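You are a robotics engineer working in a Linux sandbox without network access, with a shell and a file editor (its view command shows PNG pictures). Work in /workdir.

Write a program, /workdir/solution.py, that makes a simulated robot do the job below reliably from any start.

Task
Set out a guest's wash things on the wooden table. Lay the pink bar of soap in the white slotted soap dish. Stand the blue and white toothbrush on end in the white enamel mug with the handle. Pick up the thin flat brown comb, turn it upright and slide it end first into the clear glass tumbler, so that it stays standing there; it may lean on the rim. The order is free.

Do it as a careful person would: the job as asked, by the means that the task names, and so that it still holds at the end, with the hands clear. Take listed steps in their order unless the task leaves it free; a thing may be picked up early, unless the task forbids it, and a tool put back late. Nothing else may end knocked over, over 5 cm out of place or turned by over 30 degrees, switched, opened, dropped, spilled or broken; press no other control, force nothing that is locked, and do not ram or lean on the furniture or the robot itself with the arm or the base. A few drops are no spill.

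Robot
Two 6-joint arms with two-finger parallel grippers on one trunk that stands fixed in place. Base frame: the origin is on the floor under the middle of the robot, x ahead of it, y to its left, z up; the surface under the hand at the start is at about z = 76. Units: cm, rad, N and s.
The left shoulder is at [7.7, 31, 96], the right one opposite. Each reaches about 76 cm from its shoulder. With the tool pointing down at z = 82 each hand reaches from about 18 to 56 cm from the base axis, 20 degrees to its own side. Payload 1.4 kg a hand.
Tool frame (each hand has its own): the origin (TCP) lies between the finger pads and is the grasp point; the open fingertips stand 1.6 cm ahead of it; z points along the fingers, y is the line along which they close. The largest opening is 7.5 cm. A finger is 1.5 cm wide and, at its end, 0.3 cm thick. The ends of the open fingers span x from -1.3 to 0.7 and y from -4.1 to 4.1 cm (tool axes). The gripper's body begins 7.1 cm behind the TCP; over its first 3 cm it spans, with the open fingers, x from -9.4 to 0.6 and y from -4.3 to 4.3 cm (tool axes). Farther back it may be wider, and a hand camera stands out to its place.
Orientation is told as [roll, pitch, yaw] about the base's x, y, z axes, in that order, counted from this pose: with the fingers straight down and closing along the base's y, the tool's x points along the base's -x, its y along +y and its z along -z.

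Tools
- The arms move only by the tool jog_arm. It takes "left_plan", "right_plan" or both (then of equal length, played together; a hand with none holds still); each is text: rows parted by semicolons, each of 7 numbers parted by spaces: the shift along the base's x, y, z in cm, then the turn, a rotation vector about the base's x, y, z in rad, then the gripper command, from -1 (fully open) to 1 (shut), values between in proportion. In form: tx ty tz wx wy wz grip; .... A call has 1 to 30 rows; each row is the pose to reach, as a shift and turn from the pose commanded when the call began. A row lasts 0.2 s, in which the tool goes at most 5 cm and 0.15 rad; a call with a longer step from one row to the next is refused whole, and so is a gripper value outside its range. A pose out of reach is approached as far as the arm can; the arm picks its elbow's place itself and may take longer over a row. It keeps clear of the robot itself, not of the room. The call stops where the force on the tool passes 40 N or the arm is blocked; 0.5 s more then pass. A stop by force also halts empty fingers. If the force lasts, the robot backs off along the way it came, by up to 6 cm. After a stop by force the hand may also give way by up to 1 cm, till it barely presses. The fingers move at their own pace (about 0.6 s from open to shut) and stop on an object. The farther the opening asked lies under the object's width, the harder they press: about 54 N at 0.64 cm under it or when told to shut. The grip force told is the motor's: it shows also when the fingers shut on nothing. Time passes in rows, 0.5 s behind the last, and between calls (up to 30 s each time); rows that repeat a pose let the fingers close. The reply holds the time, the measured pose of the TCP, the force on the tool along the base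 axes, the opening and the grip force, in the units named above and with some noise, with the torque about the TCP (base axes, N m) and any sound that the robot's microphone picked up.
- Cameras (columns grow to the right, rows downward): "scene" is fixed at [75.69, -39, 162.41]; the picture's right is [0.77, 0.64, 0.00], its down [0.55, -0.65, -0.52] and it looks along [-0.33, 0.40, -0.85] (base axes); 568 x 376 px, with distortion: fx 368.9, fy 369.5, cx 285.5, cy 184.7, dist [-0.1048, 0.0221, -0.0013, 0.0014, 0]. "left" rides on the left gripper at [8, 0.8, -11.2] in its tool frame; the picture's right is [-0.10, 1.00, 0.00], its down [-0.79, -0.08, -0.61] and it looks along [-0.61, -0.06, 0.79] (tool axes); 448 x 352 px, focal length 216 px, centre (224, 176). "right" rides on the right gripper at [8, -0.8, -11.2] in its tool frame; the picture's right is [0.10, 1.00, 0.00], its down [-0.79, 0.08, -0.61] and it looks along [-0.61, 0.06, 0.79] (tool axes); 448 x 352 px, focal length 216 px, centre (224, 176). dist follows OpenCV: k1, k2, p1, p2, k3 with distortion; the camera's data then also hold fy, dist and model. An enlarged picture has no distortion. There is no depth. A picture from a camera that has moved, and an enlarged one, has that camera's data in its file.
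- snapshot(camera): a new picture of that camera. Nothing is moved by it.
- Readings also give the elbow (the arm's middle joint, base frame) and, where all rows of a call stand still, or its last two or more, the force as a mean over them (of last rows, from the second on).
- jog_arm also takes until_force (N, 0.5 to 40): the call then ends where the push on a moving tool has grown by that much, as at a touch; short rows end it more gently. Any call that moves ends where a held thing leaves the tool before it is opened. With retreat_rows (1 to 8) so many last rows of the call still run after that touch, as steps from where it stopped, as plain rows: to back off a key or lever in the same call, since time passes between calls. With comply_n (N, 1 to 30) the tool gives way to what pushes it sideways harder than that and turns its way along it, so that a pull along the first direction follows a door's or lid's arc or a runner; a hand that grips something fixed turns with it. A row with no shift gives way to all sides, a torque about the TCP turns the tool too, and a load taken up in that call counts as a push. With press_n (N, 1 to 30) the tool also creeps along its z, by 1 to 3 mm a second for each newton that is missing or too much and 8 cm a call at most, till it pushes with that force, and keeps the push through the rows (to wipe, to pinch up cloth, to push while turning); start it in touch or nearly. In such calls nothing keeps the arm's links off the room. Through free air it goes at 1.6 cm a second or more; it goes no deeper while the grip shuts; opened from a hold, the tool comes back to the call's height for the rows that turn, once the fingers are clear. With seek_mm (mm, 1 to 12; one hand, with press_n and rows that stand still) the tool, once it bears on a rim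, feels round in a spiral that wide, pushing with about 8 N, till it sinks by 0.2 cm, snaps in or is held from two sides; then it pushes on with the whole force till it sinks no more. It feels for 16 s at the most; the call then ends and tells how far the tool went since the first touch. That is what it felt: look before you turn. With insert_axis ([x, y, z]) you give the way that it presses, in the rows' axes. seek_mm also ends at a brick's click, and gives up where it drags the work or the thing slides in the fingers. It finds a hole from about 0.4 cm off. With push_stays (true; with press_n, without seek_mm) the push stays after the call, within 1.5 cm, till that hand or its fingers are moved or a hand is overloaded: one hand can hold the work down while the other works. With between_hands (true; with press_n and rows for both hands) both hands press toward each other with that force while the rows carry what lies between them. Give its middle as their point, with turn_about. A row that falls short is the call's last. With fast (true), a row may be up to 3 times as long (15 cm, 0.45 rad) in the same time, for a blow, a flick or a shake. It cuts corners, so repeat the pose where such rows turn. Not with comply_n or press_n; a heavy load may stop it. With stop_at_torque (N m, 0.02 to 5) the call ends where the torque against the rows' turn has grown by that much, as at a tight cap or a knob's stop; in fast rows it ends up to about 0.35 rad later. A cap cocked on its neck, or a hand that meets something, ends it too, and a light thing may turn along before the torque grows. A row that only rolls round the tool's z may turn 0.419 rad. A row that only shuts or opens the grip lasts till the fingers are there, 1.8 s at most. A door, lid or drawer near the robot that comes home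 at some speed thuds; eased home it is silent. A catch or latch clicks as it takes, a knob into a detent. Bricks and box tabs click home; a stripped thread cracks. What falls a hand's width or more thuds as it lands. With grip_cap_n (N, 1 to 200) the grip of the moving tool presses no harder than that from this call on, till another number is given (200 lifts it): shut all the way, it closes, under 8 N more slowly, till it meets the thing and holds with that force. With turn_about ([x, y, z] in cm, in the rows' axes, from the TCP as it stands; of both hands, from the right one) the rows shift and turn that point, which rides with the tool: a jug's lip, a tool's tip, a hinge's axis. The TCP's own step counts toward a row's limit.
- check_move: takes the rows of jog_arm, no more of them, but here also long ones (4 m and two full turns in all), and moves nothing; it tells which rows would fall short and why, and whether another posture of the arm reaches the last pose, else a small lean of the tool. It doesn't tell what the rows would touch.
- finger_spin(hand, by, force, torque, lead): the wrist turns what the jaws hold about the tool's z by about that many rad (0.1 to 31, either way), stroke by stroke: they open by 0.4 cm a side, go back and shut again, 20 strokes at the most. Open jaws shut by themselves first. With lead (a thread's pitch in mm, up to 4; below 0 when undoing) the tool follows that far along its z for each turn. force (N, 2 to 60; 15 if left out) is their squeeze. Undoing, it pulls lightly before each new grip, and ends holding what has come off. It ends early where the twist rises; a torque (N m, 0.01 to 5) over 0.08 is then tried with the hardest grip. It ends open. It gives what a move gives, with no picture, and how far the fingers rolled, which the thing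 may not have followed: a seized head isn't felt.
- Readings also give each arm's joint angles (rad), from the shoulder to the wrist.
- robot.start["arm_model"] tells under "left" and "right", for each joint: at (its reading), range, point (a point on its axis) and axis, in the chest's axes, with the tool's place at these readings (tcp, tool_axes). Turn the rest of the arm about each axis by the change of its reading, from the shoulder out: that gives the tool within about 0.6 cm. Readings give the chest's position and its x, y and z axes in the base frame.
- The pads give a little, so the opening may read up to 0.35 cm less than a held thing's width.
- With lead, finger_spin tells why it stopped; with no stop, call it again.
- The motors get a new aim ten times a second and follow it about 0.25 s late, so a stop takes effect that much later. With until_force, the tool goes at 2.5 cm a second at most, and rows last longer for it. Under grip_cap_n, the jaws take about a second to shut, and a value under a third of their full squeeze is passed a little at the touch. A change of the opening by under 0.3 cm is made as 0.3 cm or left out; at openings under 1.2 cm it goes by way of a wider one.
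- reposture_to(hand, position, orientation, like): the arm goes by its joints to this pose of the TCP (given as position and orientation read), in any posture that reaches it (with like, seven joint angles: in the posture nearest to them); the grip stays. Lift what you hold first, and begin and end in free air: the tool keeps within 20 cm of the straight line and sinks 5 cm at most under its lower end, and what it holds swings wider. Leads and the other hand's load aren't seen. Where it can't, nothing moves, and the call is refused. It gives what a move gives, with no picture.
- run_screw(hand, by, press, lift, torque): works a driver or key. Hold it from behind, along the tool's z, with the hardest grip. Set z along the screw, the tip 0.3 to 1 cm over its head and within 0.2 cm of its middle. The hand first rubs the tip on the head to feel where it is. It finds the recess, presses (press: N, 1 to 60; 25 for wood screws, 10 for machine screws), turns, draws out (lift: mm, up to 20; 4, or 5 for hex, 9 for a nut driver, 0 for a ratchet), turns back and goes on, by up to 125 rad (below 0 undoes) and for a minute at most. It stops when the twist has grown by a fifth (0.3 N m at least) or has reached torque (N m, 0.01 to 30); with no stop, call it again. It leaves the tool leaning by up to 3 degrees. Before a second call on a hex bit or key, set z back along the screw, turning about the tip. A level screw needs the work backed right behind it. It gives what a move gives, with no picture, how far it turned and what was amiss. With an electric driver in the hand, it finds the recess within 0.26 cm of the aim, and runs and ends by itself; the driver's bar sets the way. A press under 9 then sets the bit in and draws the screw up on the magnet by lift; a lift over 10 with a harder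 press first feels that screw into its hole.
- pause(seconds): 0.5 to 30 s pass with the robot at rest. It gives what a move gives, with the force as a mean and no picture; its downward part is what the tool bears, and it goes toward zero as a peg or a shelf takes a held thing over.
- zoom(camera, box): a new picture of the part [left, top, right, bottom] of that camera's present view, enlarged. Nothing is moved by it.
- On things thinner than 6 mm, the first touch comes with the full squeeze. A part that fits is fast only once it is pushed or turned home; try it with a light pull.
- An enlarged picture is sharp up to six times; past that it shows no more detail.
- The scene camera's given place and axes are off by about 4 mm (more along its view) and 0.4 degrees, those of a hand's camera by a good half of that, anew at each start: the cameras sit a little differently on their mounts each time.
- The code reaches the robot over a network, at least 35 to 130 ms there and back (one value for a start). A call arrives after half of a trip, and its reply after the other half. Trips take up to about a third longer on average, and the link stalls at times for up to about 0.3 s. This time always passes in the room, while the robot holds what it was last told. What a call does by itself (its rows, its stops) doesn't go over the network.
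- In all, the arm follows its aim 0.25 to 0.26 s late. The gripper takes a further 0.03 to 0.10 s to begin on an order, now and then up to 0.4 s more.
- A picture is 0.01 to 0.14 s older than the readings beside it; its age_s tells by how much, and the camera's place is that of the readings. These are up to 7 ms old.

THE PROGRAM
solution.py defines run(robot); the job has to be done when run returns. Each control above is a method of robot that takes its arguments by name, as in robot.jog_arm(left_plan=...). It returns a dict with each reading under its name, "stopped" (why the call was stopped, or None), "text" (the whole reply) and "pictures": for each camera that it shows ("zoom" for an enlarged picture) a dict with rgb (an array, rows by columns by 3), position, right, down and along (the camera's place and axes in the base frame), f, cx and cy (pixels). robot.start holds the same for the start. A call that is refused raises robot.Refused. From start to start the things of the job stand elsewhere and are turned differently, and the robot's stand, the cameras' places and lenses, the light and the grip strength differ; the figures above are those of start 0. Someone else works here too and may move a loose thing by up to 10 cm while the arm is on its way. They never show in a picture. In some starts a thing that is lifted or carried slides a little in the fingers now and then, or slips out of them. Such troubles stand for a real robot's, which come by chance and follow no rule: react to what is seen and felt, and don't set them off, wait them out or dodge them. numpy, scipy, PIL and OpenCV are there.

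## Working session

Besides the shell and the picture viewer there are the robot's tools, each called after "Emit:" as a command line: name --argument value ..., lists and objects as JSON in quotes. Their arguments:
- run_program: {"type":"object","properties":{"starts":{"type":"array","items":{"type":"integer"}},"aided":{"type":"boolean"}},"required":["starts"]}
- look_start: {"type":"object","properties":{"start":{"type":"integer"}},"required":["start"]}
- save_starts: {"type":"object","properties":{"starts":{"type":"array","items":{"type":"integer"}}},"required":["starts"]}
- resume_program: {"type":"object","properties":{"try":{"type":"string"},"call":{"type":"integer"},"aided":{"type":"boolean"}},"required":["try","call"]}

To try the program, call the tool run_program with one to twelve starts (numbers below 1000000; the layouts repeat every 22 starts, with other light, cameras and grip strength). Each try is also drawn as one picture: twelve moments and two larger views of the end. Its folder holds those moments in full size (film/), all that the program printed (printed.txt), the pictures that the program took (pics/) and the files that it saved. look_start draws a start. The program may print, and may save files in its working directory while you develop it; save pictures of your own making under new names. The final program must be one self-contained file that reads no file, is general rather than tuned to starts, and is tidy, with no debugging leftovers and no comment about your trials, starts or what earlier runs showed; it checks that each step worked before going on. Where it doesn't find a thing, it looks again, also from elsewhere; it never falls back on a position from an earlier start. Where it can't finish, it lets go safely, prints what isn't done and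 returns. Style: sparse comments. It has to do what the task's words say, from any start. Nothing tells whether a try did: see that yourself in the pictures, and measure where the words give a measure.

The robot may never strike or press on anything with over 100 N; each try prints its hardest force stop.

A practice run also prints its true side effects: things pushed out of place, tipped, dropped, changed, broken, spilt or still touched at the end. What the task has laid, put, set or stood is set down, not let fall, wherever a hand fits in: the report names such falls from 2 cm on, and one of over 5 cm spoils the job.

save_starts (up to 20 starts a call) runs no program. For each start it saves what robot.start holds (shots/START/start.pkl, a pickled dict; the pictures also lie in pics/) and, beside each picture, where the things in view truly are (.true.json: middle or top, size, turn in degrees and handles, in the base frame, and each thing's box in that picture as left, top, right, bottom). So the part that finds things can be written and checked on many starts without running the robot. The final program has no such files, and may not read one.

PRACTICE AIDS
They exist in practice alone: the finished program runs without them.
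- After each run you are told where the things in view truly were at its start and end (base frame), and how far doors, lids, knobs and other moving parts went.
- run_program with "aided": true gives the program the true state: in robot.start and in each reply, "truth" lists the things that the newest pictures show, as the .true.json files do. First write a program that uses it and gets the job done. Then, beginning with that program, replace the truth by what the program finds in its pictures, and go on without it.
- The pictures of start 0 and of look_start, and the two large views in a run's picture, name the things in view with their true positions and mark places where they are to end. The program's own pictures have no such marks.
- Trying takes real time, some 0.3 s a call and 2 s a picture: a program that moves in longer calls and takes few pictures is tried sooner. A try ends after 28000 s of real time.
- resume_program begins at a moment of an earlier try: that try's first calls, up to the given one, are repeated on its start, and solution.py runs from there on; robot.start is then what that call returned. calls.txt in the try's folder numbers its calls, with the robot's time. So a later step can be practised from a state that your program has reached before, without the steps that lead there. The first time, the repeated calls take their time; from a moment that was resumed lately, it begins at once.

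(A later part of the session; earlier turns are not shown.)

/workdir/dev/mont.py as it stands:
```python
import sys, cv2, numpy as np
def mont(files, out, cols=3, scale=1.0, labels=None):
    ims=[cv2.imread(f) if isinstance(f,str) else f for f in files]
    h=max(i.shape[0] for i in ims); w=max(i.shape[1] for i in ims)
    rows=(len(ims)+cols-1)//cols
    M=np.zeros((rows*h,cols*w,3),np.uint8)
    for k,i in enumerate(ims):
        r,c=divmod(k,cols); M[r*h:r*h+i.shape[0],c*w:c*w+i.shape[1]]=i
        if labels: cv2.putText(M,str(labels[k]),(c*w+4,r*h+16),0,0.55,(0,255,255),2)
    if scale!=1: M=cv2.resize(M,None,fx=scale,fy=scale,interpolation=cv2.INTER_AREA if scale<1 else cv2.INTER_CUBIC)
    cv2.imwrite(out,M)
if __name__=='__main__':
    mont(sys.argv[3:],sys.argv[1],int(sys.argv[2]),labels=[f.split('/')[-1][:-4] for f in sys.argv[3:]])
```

Emit:
run_program --starts '[1,2,3,4,5,11,15,16]' --aided true

```text
start 1: the program ran to its end; ended at 106 s after 70 calls; force stops 0; side effects: none; picture: runs/010_start1/film.png
truly, at the start (base frame, cm): bar of soap middle [33.2, 22.0, 77.5], turned -90.0 degrees; soap dish top [56.4, 9.8, 77.0], turned 5.0 degrees; toothbrush middle [23.0, -34.3, 76.8], turned -90.0 degrees; mug top [54.5, -7.4, 76.4], turned 34.0 degrees; comb middle [32.4, 11.3, 76.2], turned 12.0 degrees; tumbler top [32.2, -15.5, 77.2], turned -116.0 degrees; tumbler middle [32.2, -15.5, 80.6], turned -116.0 degrees; soap dish middle [56.4, 9.8, 77.2], turned 5.0 degrees; enamel mug middle [55.7, -6.6, 80.0], turned 34.0 degrees; wipes pack flap middle [42.7, -50.3, 79.7], turned to -0.0 degrees (shut 0.0, open 176.0); wipes pack middle [42.7, -50.4, 77.8], turned -170.0 degrees; wet wipe middle [42.8, -50.8, 78.3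], its own corners [[50.8, -44.2, 78.3], [33.0, -47.2, 78.3], [33.7, -50.9, 78.4], [51.4, -47.9, 78.4]], 66% lying open; sponge middle [55.0, 42.0, 77.6]
truly, at the end (base frame, cm): bar of soap middle [56.2, 10.1, 78.4], turned 6.0 degrees; soap dish top [56.4, 9.8, 77.0], turned 5.0 degrees; toothbrush middle [26.0, -40.7, 76.8], turned -88.0 degrees; mug top [54.5, -7.4, 76.4], turned 34.0 degrees; comb middle [32.4, 11.3, 76.2], turned 12.0 degrees; tumbler middle [32.2, -15.5, 80.6], turned -116.0 degrees; wipes pack flap middle [42.7, -50.3, 79.7], turned to -0.0 degrees (shut 0.0, open 176.0); wipes pack middle [42.7, -50.4, 77.8], turned -170.0 degrees; wet wipe middle [42.8, -50.8, 78.3], its own corners [[50.8, -44.2, 78.3], [33.0, -47.2, 78.3], [33.7, -50.9, 78.4], [51.4, -47.9, 78.4]], 66% lying open; enamel mug middle [55.7, -6.6, 80.0], turned 34.0 degrees
truly, parts that move: wipes pack flap turns from 0 (shut) to 176 (open) degrees: -0 at the start, -0 to -0 on the way, -0 at the end; shampoo bottle lid turns from 0 (shut) to 150 (open) degrees: -0 at the start, -0 to -0 on the way, -0 at the end
lost

start 2: the program ran to its end; ended at 190 s after 143 calls; force stops 0; side effects: none; picture: runs/010_start2/film.png
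truly, at the start (base frame, cm): bar of soap middle [43.4, 6.9, 77.5], turned -95.0 degrees; soap dish top [54.7, -1.6, 77.0], turned 116.0 degrees; toothbrush middle [27.0, -37.2, 76.8], turned -53.0 degrees; comb middle [32.7, -4.2, 76.2], turned 107.0 degrees; tumbler top [28.3, -19.3, 77.2], turned -98.0 degrees; tumbler middle [28.3, -19.3, 80.6], turned -98.0 degrees; sponge middle [50.0, 37.0, 77.6]; nail brush middle [48.0, 49.0, 77.7], turned -15.0 degrees; enamel mug middle [52.2, -35.9, 80.0], turned 142.0 degrees; wipes pack flap middle [37.7, -55.3, 79.7], turned to -0.0 degrees (shut 0.0, open 176.0); wet wipe middle [37.8, -55.8, 78.3], its own corners [[45.8, -49.2, 78.3], [28.0, -52.2, 78.3], [28.7, -55.9, 78.4], [46.4, -52.9, 78.4]], 66% lying open; wipes pack middle [37.7, -55.4, 77.8], turned -170.0 degrees; waste tub middle [63.0, 55.0, 81.3], turned -90.0 degrees
truly, at the end (base frame, cm): bar of soap middle [54.9, -1.4, 78.4], turned -64.0 degrees; soap dish top [54.7, -1.6, 77.0], turned 116.0 degrees; toothbrush middle [56.0, -36.3, 83.7], turned 17.0 degrees; comb middle [29.3, -16.5, 85.8], turned 69.0 degrees; tumbler top [28.3, -19.3, 77.2], turned -98.0 degrees; wipes pack flap middle [37.7, -55.3, 79.7], turned to -0.0 degrees (shut 0.0, open 176.0); wet wipe middle [37.8, -55.8, 78.3], its own corners [[45.8, -49.2, 78.3], [28.0, -52.2, 78.3], [28.7, -55.9, 78.4], [46.4, -52.9, 78.4]], 66% lying open; wipes pack middle [37.7, -55.4, 77.8], turned -170.0 degrees; tumbler middle [28.3, -19.3, 80.6], turned -98.0 degrees
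truly, parts that move: wipes pack flap turns from 0 (shut) to 176 (open) degrees: -0 at the start, -0 to -0 on the way, -0 at the end; shampoo bottle lid turns from 0 (shut) to 150 (open) degrees: -0 at the start, -0 to -0 on the way, -0 at the end; body wash bottle lid turns from 0 (shut) to 150 (open) degrees: -0 at the start, -0 to -0 on the way, -0 at the end

start 3: the program ran to its end; ended at 231 s after 182 calls; force stops 0; side effects: none; picture: runs/010_start3/film.png
truly, at the start (base frame, cm): bar of soap middle [51.7, 10.5, 77.5], turned -121.0 degrees; soap dish top [58.9, -2.3, 77.0], turned 16.0 degrees; toothbrush middle [24.9, -35.1, 76.8], turned 116.0 degrees; comb middle [25.7, 9.3, 76.2], turned 152.0 degrees; tumbler top [29.2, -16.8, 77.2], turned 10.0 degrees; tumbler middle [29.2, -16.8, 80.6], turned 10.0 degrees; nail brush middle [48.0, 49.0, 77.7], turned -15.0 degrees; sponge middle [50.0, 37.0, 77.6]; enamel mug middle [62.2, -24.2, 80.0], turned 95.0 degrees; soap dish middle [58.9, -2.3, 77.2], turned 16.0 degrees; wipes pack flap middle [37.7, -55.3, 79.7], turned to -0.0 degrees (shut 0.0, open 176.0); wipes pack middle [37.7, -55.4, 77.8], turned -170.0 degrees; waste tub middle [63.0, 55.0, 81.3], turned -90.0 degrees
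truly, at the end (base frame, cm): bar of soap middle [58.9, -2.6, 78.4], turned -164.0 degrees; soap dish top [58.9, -2.3, 77.0], turned 16.0 degrees; toothbrush middle [64.9, -26.1, 83.7], turned -4.0 degrees; comb middle [29.5, -19.8, 85.8], turned 97.0 degrees; wipes pack flap middle [37.7, -55.3, 79.7], turned to -0.0 degrees (shut 0.0, open 176.0); wet wipe middle [37.8, -55.8, 78.3], its own corners [[45.8, -49.2, 78.3], [28.0, -52.2, 78.3], [28.7, -55.9, 78.4], [46.4, -52.9, 78.4]], 66% lying open; wipes pack middle [37.7, -55.4, 77.8], turned -170.0 degrees
truly, parts that move: wipes pack flap turns from 0 (shut) to 176 (open) degrees: -0 at the start, -0 to -0 on the way, -0 at the end; shampoo bottle lid turns from 0 (shut) to 150 (open) degrees: -0 at the start, -0 to -0 on the way, -0 at the end; soap pump slides from 0 (shut) to 13 (open) mm: -0 at the start, -0 to -0 on the way, -0 at the end; body wash bottle lid turns from 0 (shut) to 150 (open) degrees: -0 at the start, -0 to -0 on the way, -0 at the end

start 4: the program crashed; ended at 0 s after 1 calls; force stops 0; side effects: none; picture: runs/010_start4/film.png
truly, at the start (base frame, cm): bar of soap middle [53.1, 16.6, 77.5], turned -142.0 degrees; soap dish top [58.8, -0.3, 77.0], turned -137.0 degrees; toothbrush middle [31.5, -29.4, 76.8], turned -51.0 degrees; comb middle [35.8, 9.2, 76.2], turned 0.0 degrees; tumbler middle [43.2, -13.5, 80.6], turned 94.0 degrees; sponge middle [50.0, 42.0, 77.6]; nail brush middle [48.0, 54.0, 77.7], turned -15.0 degrees; wipes pack flap middle [37.7, -50.3, 79.7], turned to -0.0 degrees (shut 0.0, open 176.0); wipes pack middle [37.7, -50.4, 77.8], turned -170.0 degrees; wet wipe middle [37.8, -50.8, 78.3], its own corners [[45.8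, -44.2, 78.3], [28.0, -47.2, 78.3], [28.7, -50.9, 78.4], [46.4, -47.9, 78.4]], 66% lying open; enamel mug middle [67.8, -20.4, 80.0], turned 35.0 degrees; soap dish middle [58.8, -0.3, 77.2], turned -137.0 degrees; waste tub middle [63.0, 60.0, 81.3], turned -90.0 degrees
truly, at the end (base frame, cm): bar of soap middle [53.1, 16.6, 77.5], turned -142.0 degrees; soap dish top [58.8, -0.3, 77.0], turned -137.0 degrees; toothbrush middle [31.5, -29.4, 76.8], turned -51.0 degrees; comb middle [35.8, 9.2, 76.2], turned 0.0 degrees; tumbler middle [43.2, -13.5, 80.6], turned 94.0 degrees; sponge middle [50.0, 42.0, 77.6]; nail brush middle [48.0, 54.0, 77.7], turned -15.0 degrees; wipes pack flap middle [37.7, -50.3, 79.7], turned to -0.0 degrees (shut 0.0, open 176.0); wipes pack middle [37.7, -50.4, 77.8], turned -170.0 degrees; wet wipe middle [37.8, -50.8, 78.3], its own corners [[45.8, -44.2, 78.3], [28.0, -47.2, 78.3], [28.7, -50.9, 78.4], [46.4, -47.9, 78.4]], 66% lying open; enamel mug middle [67.8, -20.4, 80.0], turned 35.0 degrees; soap dish middle [58.8, -0.3, 77.2], turned -137.0 degrees; waste tub middle [63.0, 60.0, 81.3], turned -90.0 degrees
truly, parts that move: wipes pack flap turns from 0 (shut) to 176 (open) degrees: -0 at the start, -0 to -0 on the way, -0 at the end
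Traceback (most recent call last):
  File "solution.py", line 1262, in run
    _run(robot)
    ~~~~^^^^^^^
  File "solution.py", line 1207, in run
    Job(robot).run()
    ~~~~~~~~~~~~~~^^
  File "solution.py", line 1191, in run
    self.survey()
    ~~~~~~~~~~~^^
  File "solution.py", line 1102, in survey
    self.park(*self.arms)
    ~~~~~~~~~^^^^^^^^^^^^
  File "solution.py", line 1091, in park
    arm.travel(PARK)
    ~~~~~~~~~~^^^^^^
  File "solution.py", line 779, in travel
    self.follow(path, 2.8 if self.load else 4.2)
    ~~~~~~~~~~~^^^^^^^^^^^^^^^^^^^^^^^^^^^^^^^^^
  File "solution.py", line 771, in follow
    if not self.send(rows[first:first + ROW_LIMIT]):
           ~~~~~~~~~^^^^^^^^^^^^^^^^^^^^^^^^^^^^^^^
  File "solution.py", line 756, in send
    reply = self.rig.call("jog_arm", **{self.name + "_plan": plan}, **options)
  File "solution.py", line 1222, in _mycall
    r = _call(self, tool, **kw); _N[0] += 1
  File "solution.py", line 816, in call
    reply = getattr(self.robot, tool)(**arguments)
Refused: -1.0027 is not a number from -1 to 1

start 5: the program ran to its end; ended at 184 s after 141 calls; force stops 0; side effects: none; picture: runs/010_start5/film.png
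truly, at the start (base frame, cm): bar of soap middle [52.4, 23.5, 77.5], turned -154.0 degrees; soap dish top [56.8, 4.3, 77.0], turned -131.0 degrees; toothbrush middle [30.3, -32.0, 76.8], turned 143.0 degrees; mug top [53.7, -17.9, 76.4], turned -94.0 degrees; comb middle [24.3, 3.6, 76.2], turned 68.0 degrees; tumbler middle [37.2, -9.4, 80.6], turned 51.0 degrees; enamel mug middle [53.6, -19.4, 80.0], turned -94.0 degrees; sponge middle [50.0, 42.0, 77.6]; nail brush middle [48.0, 54.0, 77.7], turned -15.0 degrees; wipes pack flap middle [37.7, -50.3, 79.7], turned to -0.0 degrees (shut 0.0, open 176.0); wipes pack middle [37.7, -50.4, 77.8], turned -170.0 degrees; wet wipe middle [37.8, -50.8, 78.3], its own corners [[45.8, -44.2, 78.3], [28.0, -47.2, 78.3], [28.7, -50.9, 78.4], [46.4, -47.9, 78.4]], 66% lying open; soap dish middle [56.8, 4.3, 77.2], turned -131.0 degrees; waste tub middle [63.0, 60.0, 81.3], turned -90.0 degrees
truly, at the end (base frame, cm): bar of soap middle [57.1, 4.2, 78.4], turned -130.0 degrees; soap dish top [56.8, 4.3, 77.0], turned -131.0 degrees; toothbrush middle [54.0, -15.3, 83.7], turned 83.0 degrees; mug top [53.7, -17.9, 76.4], turned -94.0 degrees; comb middle [38.5, -12.1, 85.8], turned -65.0 degrees; wipes pack flap middle [37.7, -50.3, 79.7], turned to -0.0 degrees (shut 0.0, open 176.0); wet wipe middle [37.8, -50.8, 78.3], its own corners [[45.8, -44.2, 78.3], [28.0, -47.2, 78.3], [28.7, -50.9, 78.4], [46.4, -47.9, 78.4]], 66% lying open; wipes pack middle [37.7, -50.4, 77.8], turned -170.0 degrees; nail brush middle [48.0, 54.0, 77.7], turned -15.0 degrees
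truly, parts that move: wipes pack flap turns from 0 (shut) to 176 (open) degrees: -0 at the start, -0 to -0 on the way, -0 at the end; shampoo bottle lid turns from 0 (shut) to 150 (open) degrees: -0 at the start, -0 to -0 on the way, -0 at the end; soap pump slides from 0 (shut) to 13 (open) mm: -0 at the start, -0 to -0 on the way, -0 at the end

start 11: the program ran to its end; ended at 236 s after 172 calls; force stops 0; side effects: none; picture: runs/010_start11/film.png
truly, at the start (base frame, cm): bar of soap middle [41.5, 26.8, 77.5], turned 112.0 degrees; soap dish top [49.0, 12.5, 77.0], turned 180.0 degrees; toothbrush middle [21.9, -25.1, 76.8], turned 111.0 degrees; mug top [40.0, -13.1, 76.4], turned 65.0 degrees; comb middle [25.4, 12.5, 76.2], turned 29.0 degrees; tumbler top [19.9, -7.3, 77.2], turned -93.0 degrees; wipes pack flap middle [37.7, -50.3, 79.7], turned to -0.0 degrees (shut 0.0, open 176.0); wipes pack middle [37.7, -50.3, 77.8], turned -170.0 degrees; wet wipe middle [37.8, -50.8, 78.3], its own corners [[45.8, -44.2, 78.3], [28.0, -47.2, 78.3], [28.7, -50.9, 78.4], [46.4, -47.9, 78.4]], 66% lying open; enamel mug middle [40.6, -11.7, 80.0], turned 65.0 degrees; tumbler middle [19.9, -7.3, 80.6], turned -93.0 degrees; sponge middle [50.0, 42.0, 77.6]; soap dish middle [49.0, 12.5, 77.2], turned 180.0 degrees; nail brush middle [48.0, 54.0, 77.7], turned -15.0 degrees
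truly, at the end (base frame, cm): bar of soap middle [49.0, 12.7, 78.4], turned 180.0 degrees; soap dish top [49.0, 12.5, 77.0], turned 180.0 degrees; toothbrush middle [41.2, -10.7, 83.7], turned 70.0 degrees; comb middle [19.6, -9.7, 84.6], turned -99.0 degrees; tumbler top [19.9, -7.3, 77.2], turned -93.0 degrees; wipes pack flap middle [37.7, -50.3, 79.7], turned to -0.0 degrees (shut 0.0, open 176.0); wet wipe middle [37.8, -50.8, 78.3], its own corners [[45.8, -44.2, 78.3], [28.0, -47.2, 78.3], [28.7, -50.9, 78.4], [46.4, -47.9, 78.4]], 66% lying open; wipes pack middle [37.7, -50.3, 77.8], turned -170.0 degrees
truly, parts that move: wipes pack flap turns from 0 (shut) to 176 (open) degrees: -0 at the start, -0 to -0 on the way, -0 at the end; shampoo bottle lid turns from 0 (shut) to 150 (open) degrees: -0 at the start, -0 to -0 on the way, -0 at the end

start 15: the program ran to its end; ended at 199 s after 146 calls; force stops 0; side effects: none; picture: runs/010_start15/film.png
truly, at the start (base frame, cm): bar of soap middle [46.4, 22.0, 77.5], turned -90.0 degrees; soap dish top [67.3, 5.5, 77.0], turned 104.0 degrees; toothbrush middle [44.2, -20.8, 76.8], turned 100.0 degrees; mug top [61.3, -12.3, 76.4], turned -116.0 degrees; comb middle [38.2, 14.1, 76.2], turned -79.0 degrees; tumbler middle [39.7, -4.9, 80.6], turned 3.0 degrees; enamel mug middle [60.6, -13.7, 80.0], turned -116.0 degrees
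truly, at the end (base frame, cm): bar of soap middle [68.5, 5.9, 78.4], turned -68.0 degrees; soap dish top [67.8, 5.5, 77.0], turned 102.0 degrees; toothbrush middle [63.7, -10.1, 85.8], turned 48.0 degrees; comb middle [40.5, -7.7, 85.9], turned 105.0 degrees
truly, parts that move: wipes pack flap turns from 0 (shut) to 176 (open) degrees: -0 at the start, -0 to -0 on the way, -0 at the end; shampoo bottle lid turns from 0 (shut) to 150 (open) degrees: -0 at the start, -0 to -0 on the way, -0 at the end

start 16: the program ran to its end; ended at 76 s after 43 calls; force stops 0; side effects: none; picture: runs/010_start16/film.png
truly, at the start (base frame, cm): bar of soap middle [31.4, 17.0, 77.5], turned -90.0 degrees; soap dish top [53.6, 1.7, 77.0], turned -41.0 degrees; toothbrush middle [22.7, -28.0, 76.8], turned -126.0 degrees; comb middle [22.2, 7.7, 76.2], turned 94.0 degrees; tumbler top [23.2, -12.1, 77.2], turned -72.0 degrees; tumbler middle [23.2, -12.1, 80.6], turned -72.0 degrees; enamel mug middle [51.0, -17.6, 80.0], turned 160.0 degrees; soap dish middle [53.6, 1.7, 77.2], turned -41.0 degrees; wipes pack flap middle [37.7, -55.3, 79.7], turned to -0.0 degrees (shut 0.0, open 176.0); wipes pack middle [37.7, -55.4, 77.8], turned -170.0 degrees; wet wipe middle [37.8, -55.8, 78.3], its own corners [[45.8, -49.2, 78.3], [28.0, -52.2, 78.3], [28.7, -55.9, 78.4], [46.4, -52.9, 78.4]], 66% lying open; sponge middle [50.0, 37.0, 77.6]
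truly, at the end (base frame, cm): bar of soap middle [30.8, 17.3, 77.5], turned -90.0 degrees; soap dish top [53.6, 1.7, 77.0], turned -41.0 degrees; toothbrush middle [22.7, -28.0, 76.8], turned -126.0 degrees; comb middle [22.2, 7.7, 76.2], turned 94.0 degrees; tumbler top [23.2, -12.1, 77.2], turned -72.0 degrees; sponge middle [50.0, 37.0, 77.6]; soap dish middle [53.6, 1.7, 77.2], turned -41.0 degrees; tumbler middle [23.2, -12.1, 80.6], turned -72.0 degrees; wipes pack flap middle [37.7, -55.3, 79.7], turned to -0.0 degrees (shut 0.0, open 176.0); wet wipe middle [37.8, -55.8, 78.3], its own corners [[45.8, -49.2, 78.3], [28.0, -52.2, 78.3], [28.7, -55.9, 78.4], [46.4, -52.9, 78.4]], 66% lying open; wipes pack middle [37.7, -55.4, 77.8], turned -170.0 degrees; enamel mug middle [51.0, -17.6, 80.0], turned 160.0 degrees
truly, parts that move: wipes pack flap turns from 0 (shut) to 176 (open) degrees: -0 at the start, -0 to -0 on the way, -0 at the end; shampoo bottle lid turns from 0 (shut) to 150 (open) degrees: -0 at the start, -0 to -0 on the way, -0 at the end
the left arm was stopped: stopped in row 6 (left hand): the held thing left the tool; the commanded pose is now the measured one
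```

```bash
cd /workdir; sed -n '/==== tooth/,$p' runs/010_start1/log.txt | cut -c1-200; sed -n '/==== soap/,$p' runs/010_start16/log.txt | cut -c1-220; for s in 2 3 5 11 15; do echo $s; grep -E "====|search|FAIL|!!|NONE" runs/010_start$s/log.txt | cut -c1-100 | tail -n +3| tr '\n' ';' | sed 's/search//g; s/([0-9.]*s)//g; s/  */ /g'; echo; grep grip_cap runs/010_start$s/log.txt | sed 's/.*tool=//' | tr '\n' ';'; echo; done
```

```text
plan ==== toothbrush 2.1 right flip0 lean -8 along 2.4 -> mug [56.98 -4.6  85.93] dn 73 (0.1s)
  #67 t102.3 l n22  d=[-46.86  44.04  16.92] tool=[  7.9   55.68 100.63] F=[-0. -2. -2.] gap 6.71 gf 0  
  #68 t105.0 r n10  d=[ 13.86  17.06 -15.74] tool=[ 23.84 -36.75  84.77] F=[-1. -3.  2.] gap 4.02 gf 0  
settle [ 0.09 -0.24  0.14 -0.55 -0.19 -0.11] (0.0s)
register [ 0.35  0.21 -0.    0.65 -0.57 -0.24] (0.3s)
hand [22] #69 right (0.3s)
scene [23] #70 scene (0.0s)
search toothbrush 0.51 [ 28.6  -46.95 106.33] (0.2s)
plan ==== soap 1.9 left flip1 lean 32 along 0.5 -> dish [53.45  1.8  78.5 ] dn 32 (0.1s)
  #33 t64.3 l n25  d=[ 22.38 -36.61 -15.94] tool=[31.25 17.82 85.29] F=[0. 0. 2.] gap 7.50 gf 0  
settle [ 0.14  0.22  0.25  0.11 -0.38  0.49] (0.0s)
register [-0.21  0.2   0.01  0.04 -0.17  0.27] (0.3s)
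hand [9] #34 left (0.3s)
scene [10] #35 scene (0.0s)
search soap 0.97 [31.1  17.1  89.63] (0.2s)
  #36 t66.4 l n4  d=[ 0.08 -0.17 -3.15] tool=[31.38 17.68 82.13] F=[0. 0. 3.] gap 7.50 gf 0  
  #37 t67.4 l n2  d=[-0.27 -0.12 -0.29] tool=[31.16 17.63 81.83] F=[1. 1. 2.] gap 7.50 gf 0  
settle [ 0.05  0.07 -0.01  0.17  0.05  0.26] (0.0s)
register [-0.    0.04 -0.02  0.07 -0.08  0.11] (0.3s)
hand [11] #38 left (0.4s)
scene [12] #39 scene (0.0s)
  #40 t69.8 l n6  d=[ 0.22  0.09 -3.49] tool=[31.28 17.58 78.36] F=[0. 0. 2.] gap 7.50 gf 0  
  #41 t70.8 l n2  d=[-0.18 -0.03 -0.31] tool=[31.12 17.6  77.95] F=[0. 0. 1.] gap 7.50 gf 0  
settle [ 0.01  0.04 -0.09 -0.02 -0.13 -0.03] (0.0s)
  #42 t72.8 l n3 {'grip_cap_n': 30} d=[0. 0. 0.] tool=[31.12 17.66 77.91] F=[1. 0. 2.] gap 5.41 gf 27  
  #43 t75.7 l n7  d=[0.21 0.08 7.31] tool=[30.79 17.69 83.25] F=[ 3. -0. -1.] gap 0.00 gf 0 stopped in row 6 (left hand): the held thing left the tool; the commanded pose is now the measured one 
2
 soap 0.94 [43.36 7.21 83.99] ; dish 1.11 [ 54.55 -1.25 116.24] ; toothbrush 0.99 [ 27.4 -37.15 307.66] ; comb 0.94 [ 32.7 -4.05 107.48] ; mug 0.82 [ 53.54 -36.59 0. ] ; tumbler 0.61 [ 28.45 -19.26 0. ] ;plan ==== soap 2.0 left flip1 lean 39 along 0.5 -> dish [54.55 -1.25 78.5 ] dn 39 ; soap 0.92 [43.22 7.1 86.6 ] ; dish 0.52 [56.84 -2.21 27.34] ;plan ==== toothbrush 2.1 right flip0 lean 0 along 2.2 -> mug [ 56.74 -35.43 85.93] dn 81 ; toothbrush 0.85 [ 27.45 -37.36 305.7 ] ;register FAIL ; mug 0.96 [ 53.55 -36.69 0. ] ;register FAIL ;plan ==== comb 2.0 right flip0 lean -16 along 5.6 -> tumbler [ 29.4 -16.66 86.01] dn 66 ; comb 0.91 [ 32.75 -4.19 107.97] ;register FAIL ; tumbler 0.60 [ 28.34 -19.25 0. ] ;
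[43.18  7.59 77.89] F=[-2.  1.  0.] gap 5.37 gf 27  ;[ 28.86 -39.07  77.4 ] F=[ 0. -0.  6.] gap 0.87 gf 33  ;[30.97  1.15 77.71] F=[-1. -3.  4.] gap 3.90 gf 30  ;
3
 soap 1.00 [51.11 10.25 59.06] ; dish 1.13 [58.2 -2.5 16.82] ; toothbrush 0.99 [ 24.3 -35.6 115.54] ; comb 0.95 [ 25.1 9.05 152.46] ; mug 1.03 [ 61.71 -25.84 0. ] ; tumbler 0.74 [ 28.64 -17.09 0. ] ;plan ==== soap 2.0 right flip0 lean 39 along -0.5 -> dish [58.2 -2.5 78.5] dn 39 ; soap 0.95 [48.76 19.75 64.59] ;plan ==== soap 2.4 right flip0 lean 45 along -0.6 -> dish [58.2 -2.5 78.5] dn 45 ; soap 0.95 [48.86 20.1 63.68] ;register FAIL ; dish 0.64 [58.25 -2.24 15.68] ;plan ==== toothbrush 2.3 right flip1 lean -16 along 1.8 -> None [ 41.5 -27.5 76.6] dn 16 ; toothbrush 1.00 [ 24.3 -35.6 115.87] ;plan ==== toothbrush 1.1 right flip0 lean -16 along 2.6 -> mug [ 65.06 -26.43 85.93] dn 65 ; toothbrush 0.96 [ 41.34 -27.24 89.76] ;register FAIL ; mug 1.08 [ 61.72 -25.78 0. ] ;register FAIL ;plan ==== comb 1.5 left flip0 lean -8 along 5.4 -> tumbler [ 28.64 -19.86 86.01] dn 74 ; comb 1.00 [ 25.15 9.05 152.46] ;register FAIL ; tumbler 0.32 [ 28.61 -17.18 0. ] ;register FAIL ;
[48.58 19.38 77.29] F=[-2. -3.  1.] gap 5.40 gf 27  ;[ 23.71 -33.96  77.13] F=[ 0. -2.  9.] gap 0.96 gf 38  ;[ 41.26 -24.81  77.2 ] F=[-1.  0.  6.] gap 0.84 gf 42  ;[30.18  6.4  77.54] F=[-3.  2.  1.] gap 3.90 gf 27  ;
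5
 soap 0.97 [52.45 23.55 27.26] ; dish 1.14 [56.7 4.25 48.91] ; toothbrush 0.99 [ 30.15 -31.89 141.86] ; comb 0.98 [24.31 3.61 67.9 ] ; mug 1.04 [ 53.69 -17.91 0. ] ; tumbler 0.74 [37.19 -9.4 0. ] ;plan ==== soap 3.0 left flip0 lean 16 along -0.3 -> dish [56.7 4.25 78.84] dn 21 ; soap 0.99 [52.5 23.4 24.39] ; dish 0.75 [56.8 4.1 48.75] ;plan ==== toothbrush 4.4 right flip1 lean 16 along 4.0 -> mug [ 54.28 -14.56 85.93] dn 65 ; toothbrush 0.98 [ 30.15 -31.89 144.4 ] ; mug 0.49 [ 53.75 -17.92 0. ] ;plan ==== comb 1.2 left flip0 lean -16 along 5.6 -> tumbler [ 38.14 -12. 86.01] dn 66 ; comb 0.92 [24.36 3.61 68.43] ;register FAIL ; tumbler 0.66 [37.23 -9.43 0. ] ;register FAIL ;
[52.17 23.16 78.01] F=[-0.  1.  2.] gap 5.40 gf 26  ;[ 27.14 -29.72  77.68] F=[-5. -0.  9.] gap 0.76 gf 42  ;[26.41  8.67 77.2 ] F=[1. 1. 7.] gap 3.92 gf 27  ;
11
 soap 0.99 [ 41.35 27.05 112.55] ; dish 1.12 [48.8 12.8 0. ] ; toothbrush 0.95 [ 21.95 -25. 110.02] ; comb 0.98 [25.3 12.7 28.85] ; mug 0.99 [ 39.94 -12.89 0. ] ; tumbler 0.51 [19.81 -7.21 0. ] ;plan ==== soap 1.4 left flip1 lean 16 along 0.3 -> dish [48.8 12.8 78.5] dn 16 ; soap 0.89 [ 39.44 22. 114.76] ;plan ==== soap 1.2 left flip1 lean 16 along 0.3 -> dish [48.8 12.8 78.5] dn 16 ; soap 0.98 [ 38.29 18.9 102.49] ;plan ==== soap 1.7 left flip1 lean 24 along 0.4 -> dish [48.8 12.8 78.5] dn 24 ; soap 0.98 [ 38.29 18.8 104.33] ; dish 0.64 [48.95 12.95 -2.37] ;plan ==== toothbrush 2.7 right flip1 lean -24 along 1.6 -> None [ 28. -27.5 76.6] dn 24 ; toothbrush 0.93 [ 21.99 -25.1 109.85] ;plan ==== toothbrush 1.4 right flip0 lean -16 along 2.6 -> mug [41.1 -9.69 85.93] dn 65 ; toothbrush 0.98 [ 28.14 -27.5 299.68] ;register FAIL ; mug 1.08 [ 40. -12.79 0. ] ;plan ==== comb 1.5 left flip0 lean -8 along 5.4 -> tumbler [19.33 -9.94 86.01] dn 74 ;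 comb 0.75 [25.5 12.75 29.59] ;register FAIL ; tumbler 0.26 [27.3 8.83 0. ] ;register FAIL ;
[38.13 19.18 77.92] F=[ 2. -0. -0.] gap 5.40 gf 26  ;[ 21.57 -23.56  77.71] F=[ 2. -4.  8.] gap 0.94 gf 28  ;[ 29.5  -29.81  77.56] F=[0. 0. 3.] gap 0.86 gf 36  ;[30.19 15.44 77.48] F=[ 2. -0.  4.] gap 3.89 gf 25  ;
15
 soap 0.99 [46.35 22.25 89.06] ; dish 1.11 [ 67.3 5.65 104.33] ; toothbrush 0.99 [ 44.35 -20.85 99.42] ; comb 0.95 [ 38.36 14.19 100.73] ; mug 1.04 [ 61.45 -12.19 0. ] ; tumbler 0.62 [39.76 -4.81 0. ] ;plan ==== soap 6.4 left flip1 lean 45 along 1.6 -> dish [67.3 5.65 79.17] dn 53 ; soap 0.93 [46.35 22. 89.8 ] ; dish 0.28 [66.79 1. 12.69] ;plan ==== toothbrush 3.4 right flip0 lean 0 along 2.2 -> mug [63.64 -9.58 85.93] dn 81 ; toothbrush 0.99 [ 44.3 -20.7 99.05] ;register FAIL ; mug 0.95 [ 61.49 -12.18 0. ] ;register FAIL ;plan ==== comb 1.3 left flip0 lean -16 along 5.6 -> tumbler [40.71 -7.41 86.01] dn 66 ; comb 0.95 [ 38.37 14.13 101.38] ;register FAIL ; tumbler 0.55 [39.75 -4.8 0. ] ;register FAIL ;
[46.41 23.52 77.93] F=[0. 0. 2.] gap 5.41 gf 27  ;[ 43.99 -18.56  77.23] F=[-0.  0.  6.] gap 0.94 gf 33  ;[37.11 19.35 77.78] F=[0. 0. 3.] gap 3.91 gf 28  ;
```

```bash
cd /workdir && cat > dev/t13.py <<'EOF'
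import sys,pickle,numpy as np,cv2
sys.path.insert(0,'/workdir/dev')
from mont import mont
ims=[];lab=[]
def add(S,i,l):
    im=S[i]['views'][0]['rgb'][...,::-1].copy()
    ims.append(cv2.resize(im,(380,252) if im.shape[1]>500 else (320,252),interpolation=cv2.INTER_AREA)); lab.append('%s:%d'%(l,i))
for s in (2,3,11,15):
    S=pickle.load(open(f'runs/010_start{s}/shots.pkl','rb'))
    for n in ('toothbrush','comb'):
        last=max(i for i,x in enumerate(S) if any(a['load'] and a['load'][0]==n for a in x['arms']))
        print(s,n,[S[i]['truth'].get(n) for i in (last,last+2,len(S)-1)])
        if n=='toothbrush':
            for i in (last,last+1,last+2): add(S,i,s)
        else: add(S,last+2,s)
S=pickle.load(open(f'runs/010_start1/shots.pkl','rb')); add(S,22,1); add(S,23,1)
S=pickle.load(open(f'runs/010_start15/shots.pkl','rb')); add(S,19,15); add(S,20,15)
mont(ims,'dev/m.png',4,1.0,lab)
EOF
python dev/t13.py
```

```text
2 toothbrush [([56.3, -36.1, 85.8], 18.0, 81), ([56.0, -36.3, 83.7], 17.0, 47), ([56.0, -36.3, 83.7], 17.0, 47)]
2 comb [([29.4, -16.8, 85.9], 65.0, 82), ([29.3, -16.5, 85.8], 69.0, 80), ([29.3, -16.5, 85.8], 69.0, 80)]
3 toothbrush [([65.3, -26.1, 85.9], -5.0, 81), ([64.9, -26.1, 83.7], -4.0, 47), ([64.9, -26.1, 83.7], -4.0, 47)]
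3 comb [([29.4, -19.5, 85.9], 86.0, 82), ([29.5, -19.8, 85.8], 97.0, 78), ([29.5, -19.8, 85.8], 97.0, 78)]
11 toothbrush [([41.2, -10.1, 85.8], 70.0, 81), ([41.2, -10.7, 83.7], 70.0, 47), ([41.2, -10.7, 83.7], 70.0, 47)]
11 comb [([19.6, -9.9, 85.9], -104.0, 82), ([19.6, -9.7, 84.6], -99.0, 57), ([19.6, -9.7, 84.6], -99.0, 57)]
15 toothbrush [([63.7, -10.0, 86.1], 49.0, 81), ([63.7, -10.1, 85.8], 48.0, 81), ([63.7, -10.1, 85.8], 48.0, 81)]
15 comb [([40.5, -7.5, 86.0], 114.0, 82), ([40.5, -7.7, 85.9], 105.0, 80), ([40.5, -7.7, 85.9], 105.0, 80)]
```

View /workdir/dev/m.png

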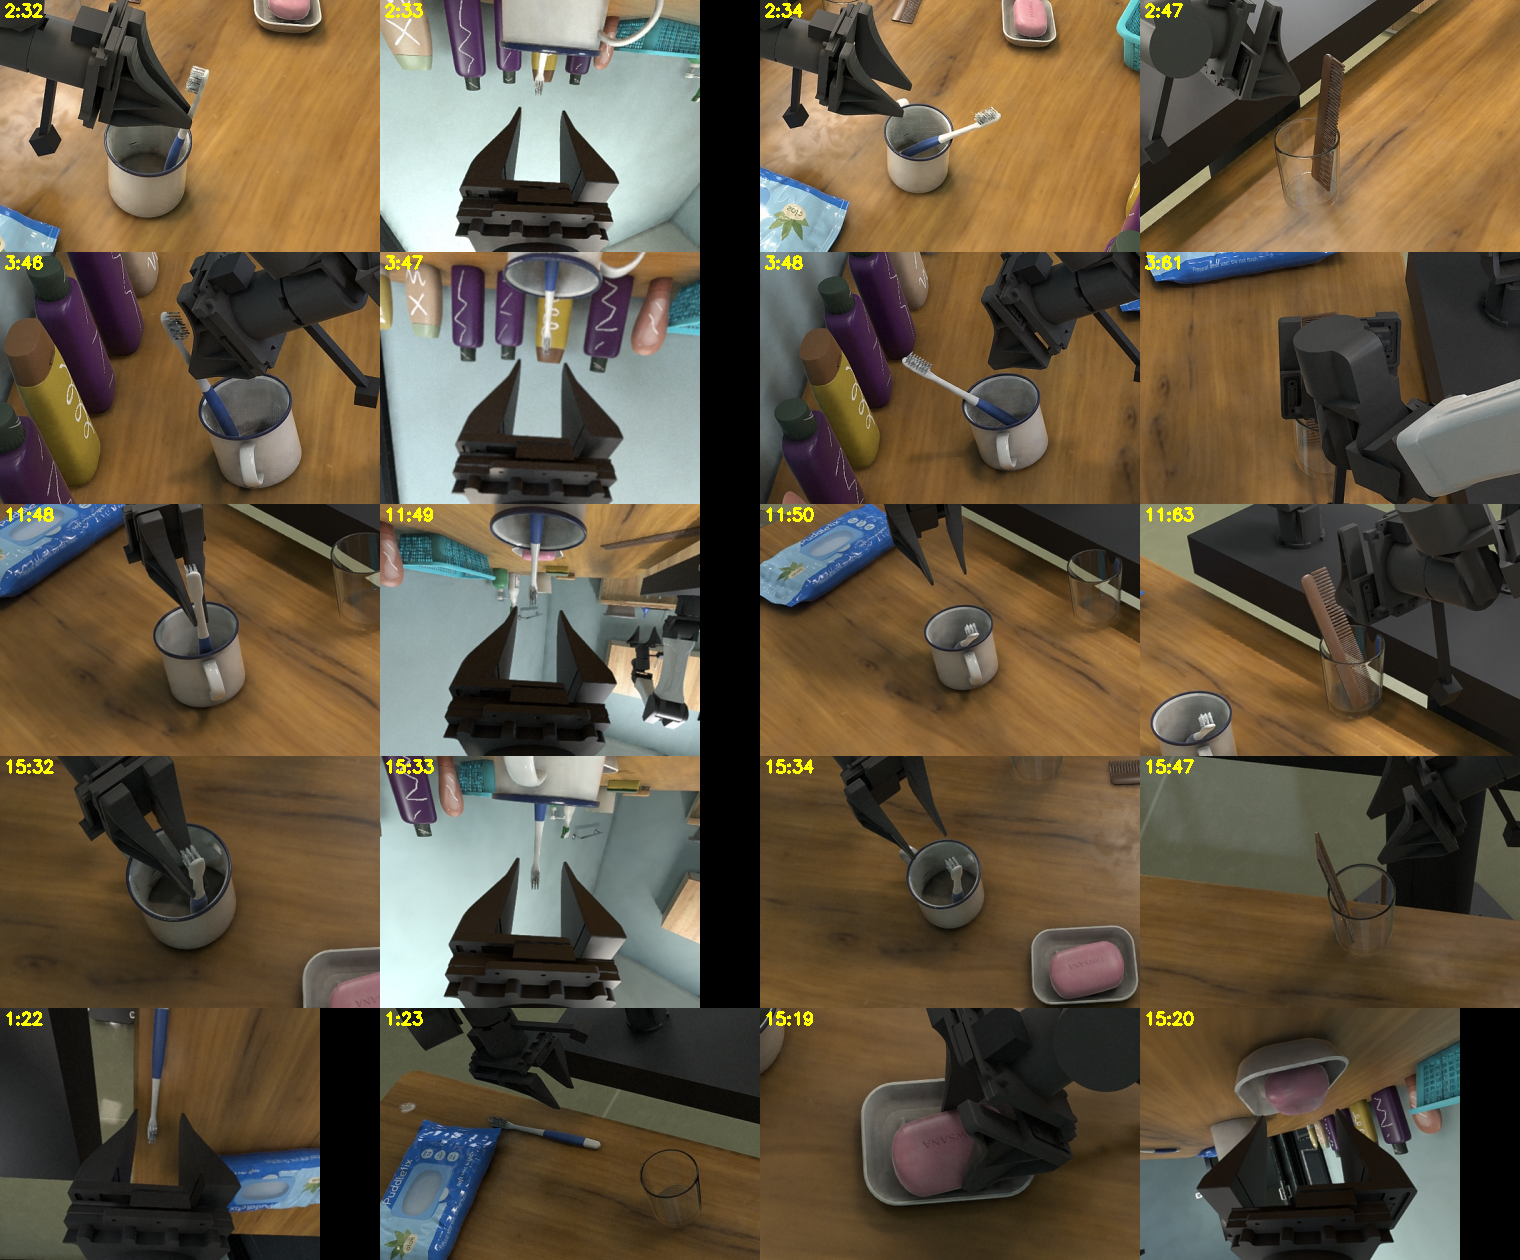

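```bash
cd /workdir && awk '/==== toothbrush 1.4/,/==== comb/' runs/010_start11/log.txt | tail -16 | cut -c1-150; awk '/==== toothbrush 1.1/,/==== comb/' runs/010_start3/log.txt | tail -12 | cut -c1-150
```

```text
  #126 t179.1 r n2  d=[-0.03  0.17 -0.33] tool=[ 40.23 -12.02  97.13] F=[-1.  0.  1.] gap 0.86 gf 36  
  #127 t180.2 r n2  d=[ 0.05 -0.    0.12] tool=[ 40.23 -12.01  97.13] F=[-1. -1.  1.] gap 0.86 gf 36  
  #128 t181.2 r n2  d=[ 0.05 -0.01  0.12] tool=[ 40.25 -12.    97.1 ] F=[ 2. -2.  1.] gap 0.86 gf 36  
  #129 t182.3 r n2  d=[ 0.03 -0.02  0.15] tool=[ 40.16 -12.03  97.1 ] F=[-1. -0.  0.] gap 0.86 gf 36  
settle [-0.12 -0.01 -0.15 -0.27  0.31  0.2 ] (0.0s)
scene [47] #130 scene (0.0s)
  #131 t184.7 r n8  d=[ 0.53  1.7  -8.66] tool=[ 40.92 -10.18  89.16] F=[ 0. -1.  2.] gap 0.86 gf 36  
  #132 t185.7 r n2  d=[ 0.01 -0.04 -0.51] tool=[ 41.07 -10.15  88.63] F=[-2. -0. -0.] gap 0.86 gf 36  
settle [ 0.14  0.07 -0.02  0.33 -0.38 -0.05] (0.0s)
scene [48] #133 scene (0.0s)
  #134 t187.3 r n3  d=[0. 0. 0.] tool=[ 41.02 -10.15  88.58] F=[-1. -1.  1.] gap 3.96 gf 0  
  #135 t189.4 r n7  d=[-1.9  -5.03  4.05] tool=[ 38.84 -15.19  91.63] F=[ 3.  1. -3.] gap 3.96 gf 0  
register [-0.24  0.24  0.17 -0.29  0.42 -0.42] (0.2s)
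hand [49] #136 right (0.3s)
scene [50] #137 scene (0.0s)
plan ==== comb 1.5 left flip0 lean -8 along 5.4 -> tumbler [19.33 -9.94 86.01] dn 74 (0.1s)
settle [ 0.02  0.01 -0.06  0.07 -0.11 -0.02] (0.0s)
scene [45] #131 scene (0.0s)
  #132 t172.0 r n9  d=[ 1.69 -0.54 -8.67] tool=[ 64.15 -26.09  88.96] F=[-4. -0.  1.] gap 0.84 gf 41  
  #133 t173.0 r n2  d=[ 0.26 -0.16 -0.31] tool=[ 64.4  -26.27  88.59] F=[-5. -0.  1.] gap 0.84 gf 41  
settle [-0.01 -0.02 -0.06  0.    0.06 -0.04] (0.0s)
scene [46] #134 scene (0.0s)
  #135 t174.5 r n3  d=[0. 0. 0.] tool=[ 64.41 -26.27  88.6 ] F=[-3.  0.  0.] gap 4.04 gf 0  
  #136 t176.4 r n7  d=[-5.62  1.13  3.83] tool=[ 59.4  -25.49  92.04] F=[ 8.  2. -2.] gap 4.04 gf 0  
register FAIL (0.2s)
hand [47] #137 right (0.3s)
scene [48] #138 scene (0.0s)
plan ==== comb 1.5 left flip0 lean -8 along 5.4 -> tumbler [ 28.64 -19.86  86.01] dn 74 (0.2s)
```

```bash
cd /workdir && cat > dev/x1.py <<'EOF'
import numpy as np
def run(robot):
    def look(tag):
        r=robot.snapshot(camera='scene'); t=r['truth']; t=t['things'] if isinstance(t,dict) else t
        print(tag,[(x['centre'],x['yaw'],x['tilt']) for x in t if x['name'] in('toothbrush','enamel mug') and 'centre' in x])
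    look('held')
    r=robot.jog_arm(right_plan='0 0 0 0 0 0 0.68'); print(r['right_finger_gap'],r['right_position'])
    for k in range(3): look('ajar')
    r=robot.jog_arm(right_plan='0 0 0 0 0 0 0.55'); print(r['right_finger_gap'],r['right_position']); look('more')
    r=robot.jog_arm(right_plan='0 0 0 0 0 0 0'); print(r['right_finger_gap'],r['right_position']); look('open')
    robot.pause(seconds=5); look('later')
EOF
cp dev/x1.py solution.py
```

```text
(no output)
```

Emit:
resume_program --try "010_start11" --call 132 --aided true

```text
start 11: the program ran to its end; ended at 196 s after 11 calls; force stops 0; side effects: none; picture: runs/011_start11/film.png
truly, at the start (base frame, cm): bar of soap middle [41.5, 26.8, 77.5], turned 112.0 degrees; soap dish top [49.0, 12.5, 77.0], turned 180.0 degrees; toothbrush middle [21.9, -25.1, 76.8], turned 111.0 degrees; mug top [40.0, -13.1, 76.4], turned 65.0 degrees; comb middle [25.4, 12.5, 76.2], turned 29.0 degrees; tumbler top [19.9, -7.3, 77.2], turned -93.0 degrees; wipes pack flap middle [37.7, -50.3, 79.7], turned to -0.0 degrees (shut 0.0, open 176.0); wipes pack middle [37.7, -50.3, 77.8], turned -170.0 degrees; wet wipe middle [37.8, -50.8, 78.3], its own corners [[45.8, -44.2, 78.3], [28.0, -47.2, 78.3], [28.7, -50.9, 78.4], [46.4, -47.9, 78.4]], 66% lying open; enamel mug middle [40.6, -11.7, 80.0], turned 65.0 degrees; tumbler middle [19.9, -7.3, 80.6], turned -93.0 degrees; sponge middle [50.0, 42.0, 77.6]; soap dish middle [49.0, 12.5, 77.2], turned 180.0 degrees; nail brush middle [48.0, 54.0, 77.7], turned -15.0 degrees
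truly, at the end (base frame, cm): bar of soap middle [49.0, 12.7, 78.4], turned 180.0 degrees; soap dish top [49.0, 12.5, 77.0], turned 180.0 degrees; toothbrush middle [41.2, -10.7, 83.7], turned 71.0 degrees; mug top [40.0, -13.1, 76.4], turned 65.0 degrees; comb middle [25.4, 12.5, 76.2], turned 29.0 degrees; tumbler top [19.9, -7.3, 77.2], turned -93.0 degrees; enamel mug middle [40.6, -11.8, 80.0], turned 65.0 degrees; tumbler middle [19.9, -7.3, 80.6], turned -93.0 degrees; soap dish middle [49.0, 12.5, 77.2], turned 180.0 degrees; bottle cap middle [80.1, -11.2, 92.4], turned -87.0 degrees; wide lotion bottle middle [80.1, -11.2, 84.2], turned -87.0 degrees; face wash tube middle [80.4, -2.8, 83.3], turned -82.0 degrees; wipes pack flap middle [37.7, -50.3, 79.7], turned to -0.0 degrees (shut 0.0, open 176.0); shampoo bottle middle [80.4, -21.6, 83.3], turned -88.0 degrees; wipes pack middle [37.7, -50.3, 77.8], turned -170.0 degrees; wet wipe middle [37.8, -50.8, 78.3], its own corners [[45.8, -44.2, 78.3], [28.0, -47.2, 78.3], [28.7, -50.9, 78.4], [46.4, -47.9, 78.4]], 66% lying open
truly, parts that move: wipes pack flap turns from 0 (shut) to 176 (open) degrees: -0 at the start, -0 to -0 on the way, -0 at the end; shampoo bottle lid turns from 0 (shut) to 150 (open) degrees: -0 at the start, -0 to -0 on the way, -0 at the end
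held [([41.2, -10.1, 85.8], 70.0, 81), ([40.6, -11.7, 80.0], 65.0, 0)]
1.15 [41.05, -10.49, 88.53]
ajar [([41.2, -10.7, 83.7], 71.0, 47), ([40.6, -11.8, 80.0], 65.0, 0)]
ajar [([41.2, -10.7, 83.7], 71.0, 47), ([40.6, -11.8, 80.0], 65.0, 0)]
ajar [([41.2, -10.7, 83.7], 71.0, 47), ([40.6, -11.8, 80.0], 65.0, 0)]
1.66 [40.99, -10.55, 88.4]
more [([41.2, -10.7, 83.7], 71.0, 47), ([40.6, -11.8, 80.0], 65.0, 0)]
3.74 [40.97, -10.53, 88.4]
open [([41.2, -10.7, 83.7], 71.0, 47), ([40.6, -11.8, 80.0], 65.0, 0)]
later [([41.2, -10.7, 83.7], 71.0, 47), ([40.6, -11.8, 80.0], 65.0, 0)]
```

```bash
cd /workdir && cat > solution.py <<'EOF'
import numpy as np
def run(robot):
    def look(tag):
        r=robot.snapshot(camera='scene'); t=r['truth']; t=t['things'] if isinstance(t,dict) else t
        print(tag,[(x['centre'],x['yaw'],x['tilt']) for x in t if x['name'] in('toothbrush','enamel mug') and 'centre' in x])
    u=np.array([0.34,0.94,0]); w=np.cross(u,[0,0,1]); a=np.radians(5)
    def row(p,r,g=1): return ' '.join('%.4f'%v for v in [*p,*r,g])
    up=np.array([0,0,1.])
    r=robot.jog_arm(right_plan=';'.join([row(up*1.2,w*0),row(up*1.2-u*0.5,w*a),row(up*1.2-u*0.4,w*a)]+[row(-u*0.4,w*a)]*3)); print(r['right_position'])
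    look('held')
    r=robot.jog_arm(right_plan='0 0 0 0 0 0 0'); print(r['right_finger_gap'],r['right_position']); look('open')
    robot.pause(seconds=20); look('later')
EOF
```

```text
(no output)
```

Emit:
resume_program --try "010_start11" --call 132 --aided true

```text
start 11: the program ran to its end; ended at 210 s after 6 calls; force stops 0; side effects: none; picture: runs/012_start11/film.png
truly, at the start (base frame, cm): bar of soap middle [41.5, 26.8, 77.5], turned 112.0 degrees; soap dish top [49.0, 12.5, 77.0], turned 180.0 degrees; toothbrush middle [21.9, -25.1, 76.8], turned 111.0 degrees; mug top [40.0, -13.1, 76.4], turned 65.0 degrees; comb middle [25.4, 12.5, 76.2], turned 29.0 degrees; tumbler top [19.9, -7.3, 77.2], turned -93.0 degrees; wipes pack flap middle [37.7, -50.3, 79.7], turned to -0.0 degrees (shut 0.0, open 176.0); wipes pack middle [37.7, -50.3, 77.8], turned -170.0 degrees; wet wipe middle [37.8, -50.8, 78.3], its own corners [[45.8, -44.2, 78.3], [28.0, -47.2, 78.3], [28.7, -50.9, 78.4], [46.4, -47.9, 78.4]], 66% lying open; enamel mug middle [40.6, -11.7, 80.0], turned 65.0 degrees; tumbler middle [19.9, -7.3, 80.6], turned -93.0 degrees; sponge middle [50.0, 42.0, 77.6]; soap dish middle [49.0, 12.5, 77.2], turned 180.0 degrees; nail brush middle [48.0, 54.0, 77.7], turned -15.0 degrees
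truly, at the end (base frame, cm): bar of soap middle [49.0, 12.7, 78.4], turned 180.0 degrees; soap dish top [49.0, 12.5, 77.0], turned 180.0 degrees; toothbrush middle [41.1, -10.1, 85.9], turned 71.0 degrees; comb middle [25.4, 12.5, 76.2], turned 29.0 degrees; tumbler top [19.9, -7.3, 77.2], turned -93.0 degrees; enamel mug middle [40.7, -11.7, 80.0], turned 65.0 degrees; tumbler middle [19.9, -7.3, 80.6], turned -93.0 degrees; soap dish middle [49.0, 12.5, 77.2], turned 180.0 degrees; bottle cap middle [80.1, -11.2, 92.4], turned -87.0 degrees; wide lotion bottle middle [80.1, -11.2, 84.2], turned -87.0 degrees; wipes pack flap middle [37.7, -50.3, 79.7], turned to -0.0 degrees (shut 0.0, open 176.0); face wash tube middle [80.4, -2.8, 83.3], turned -82.0 degrees; wipes pack middle [37.7, -50.3, 77.8], turned -170.0 degrees; shampoo bottle middle [80.4, -21.6, 83.3], turned -88.0 degrees; wet wipe middle [37.8, -50.8, 78.3], its own corners [[45.8, -44.2, 78.3], [28.0, -47.2, 78.3], [28.7, -50.9, 78.4], [46.4, -47.9, 78.4]], 66% lying open; slim lotion bottle middle [80.4, -30.9, 84.0], turned -88.0 degrees
truly, parts that move: wipes pack flap turns from 0 (shut) to 176 (open) degrees: -0 at the start, -0 to -0 on the way, -0 at the end
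[41.02, -10.85, 88.52]
held [([41.1, -10.1, 85.9], 71.0, 85), ([40.7, -11.7, 80.0], 65.0, 0)]
3.74 [41.03, -10.89, 88.52]
open [([41.1, -10.1, 85.9], 71.0, 85), ([40.7, -11.7, 80.0], 65.0, 0)]
later [([41.1, -10.1, 85.9], 71.0, 85), ([40.7, -11.7, 80.0], 65.0, 0)]
```

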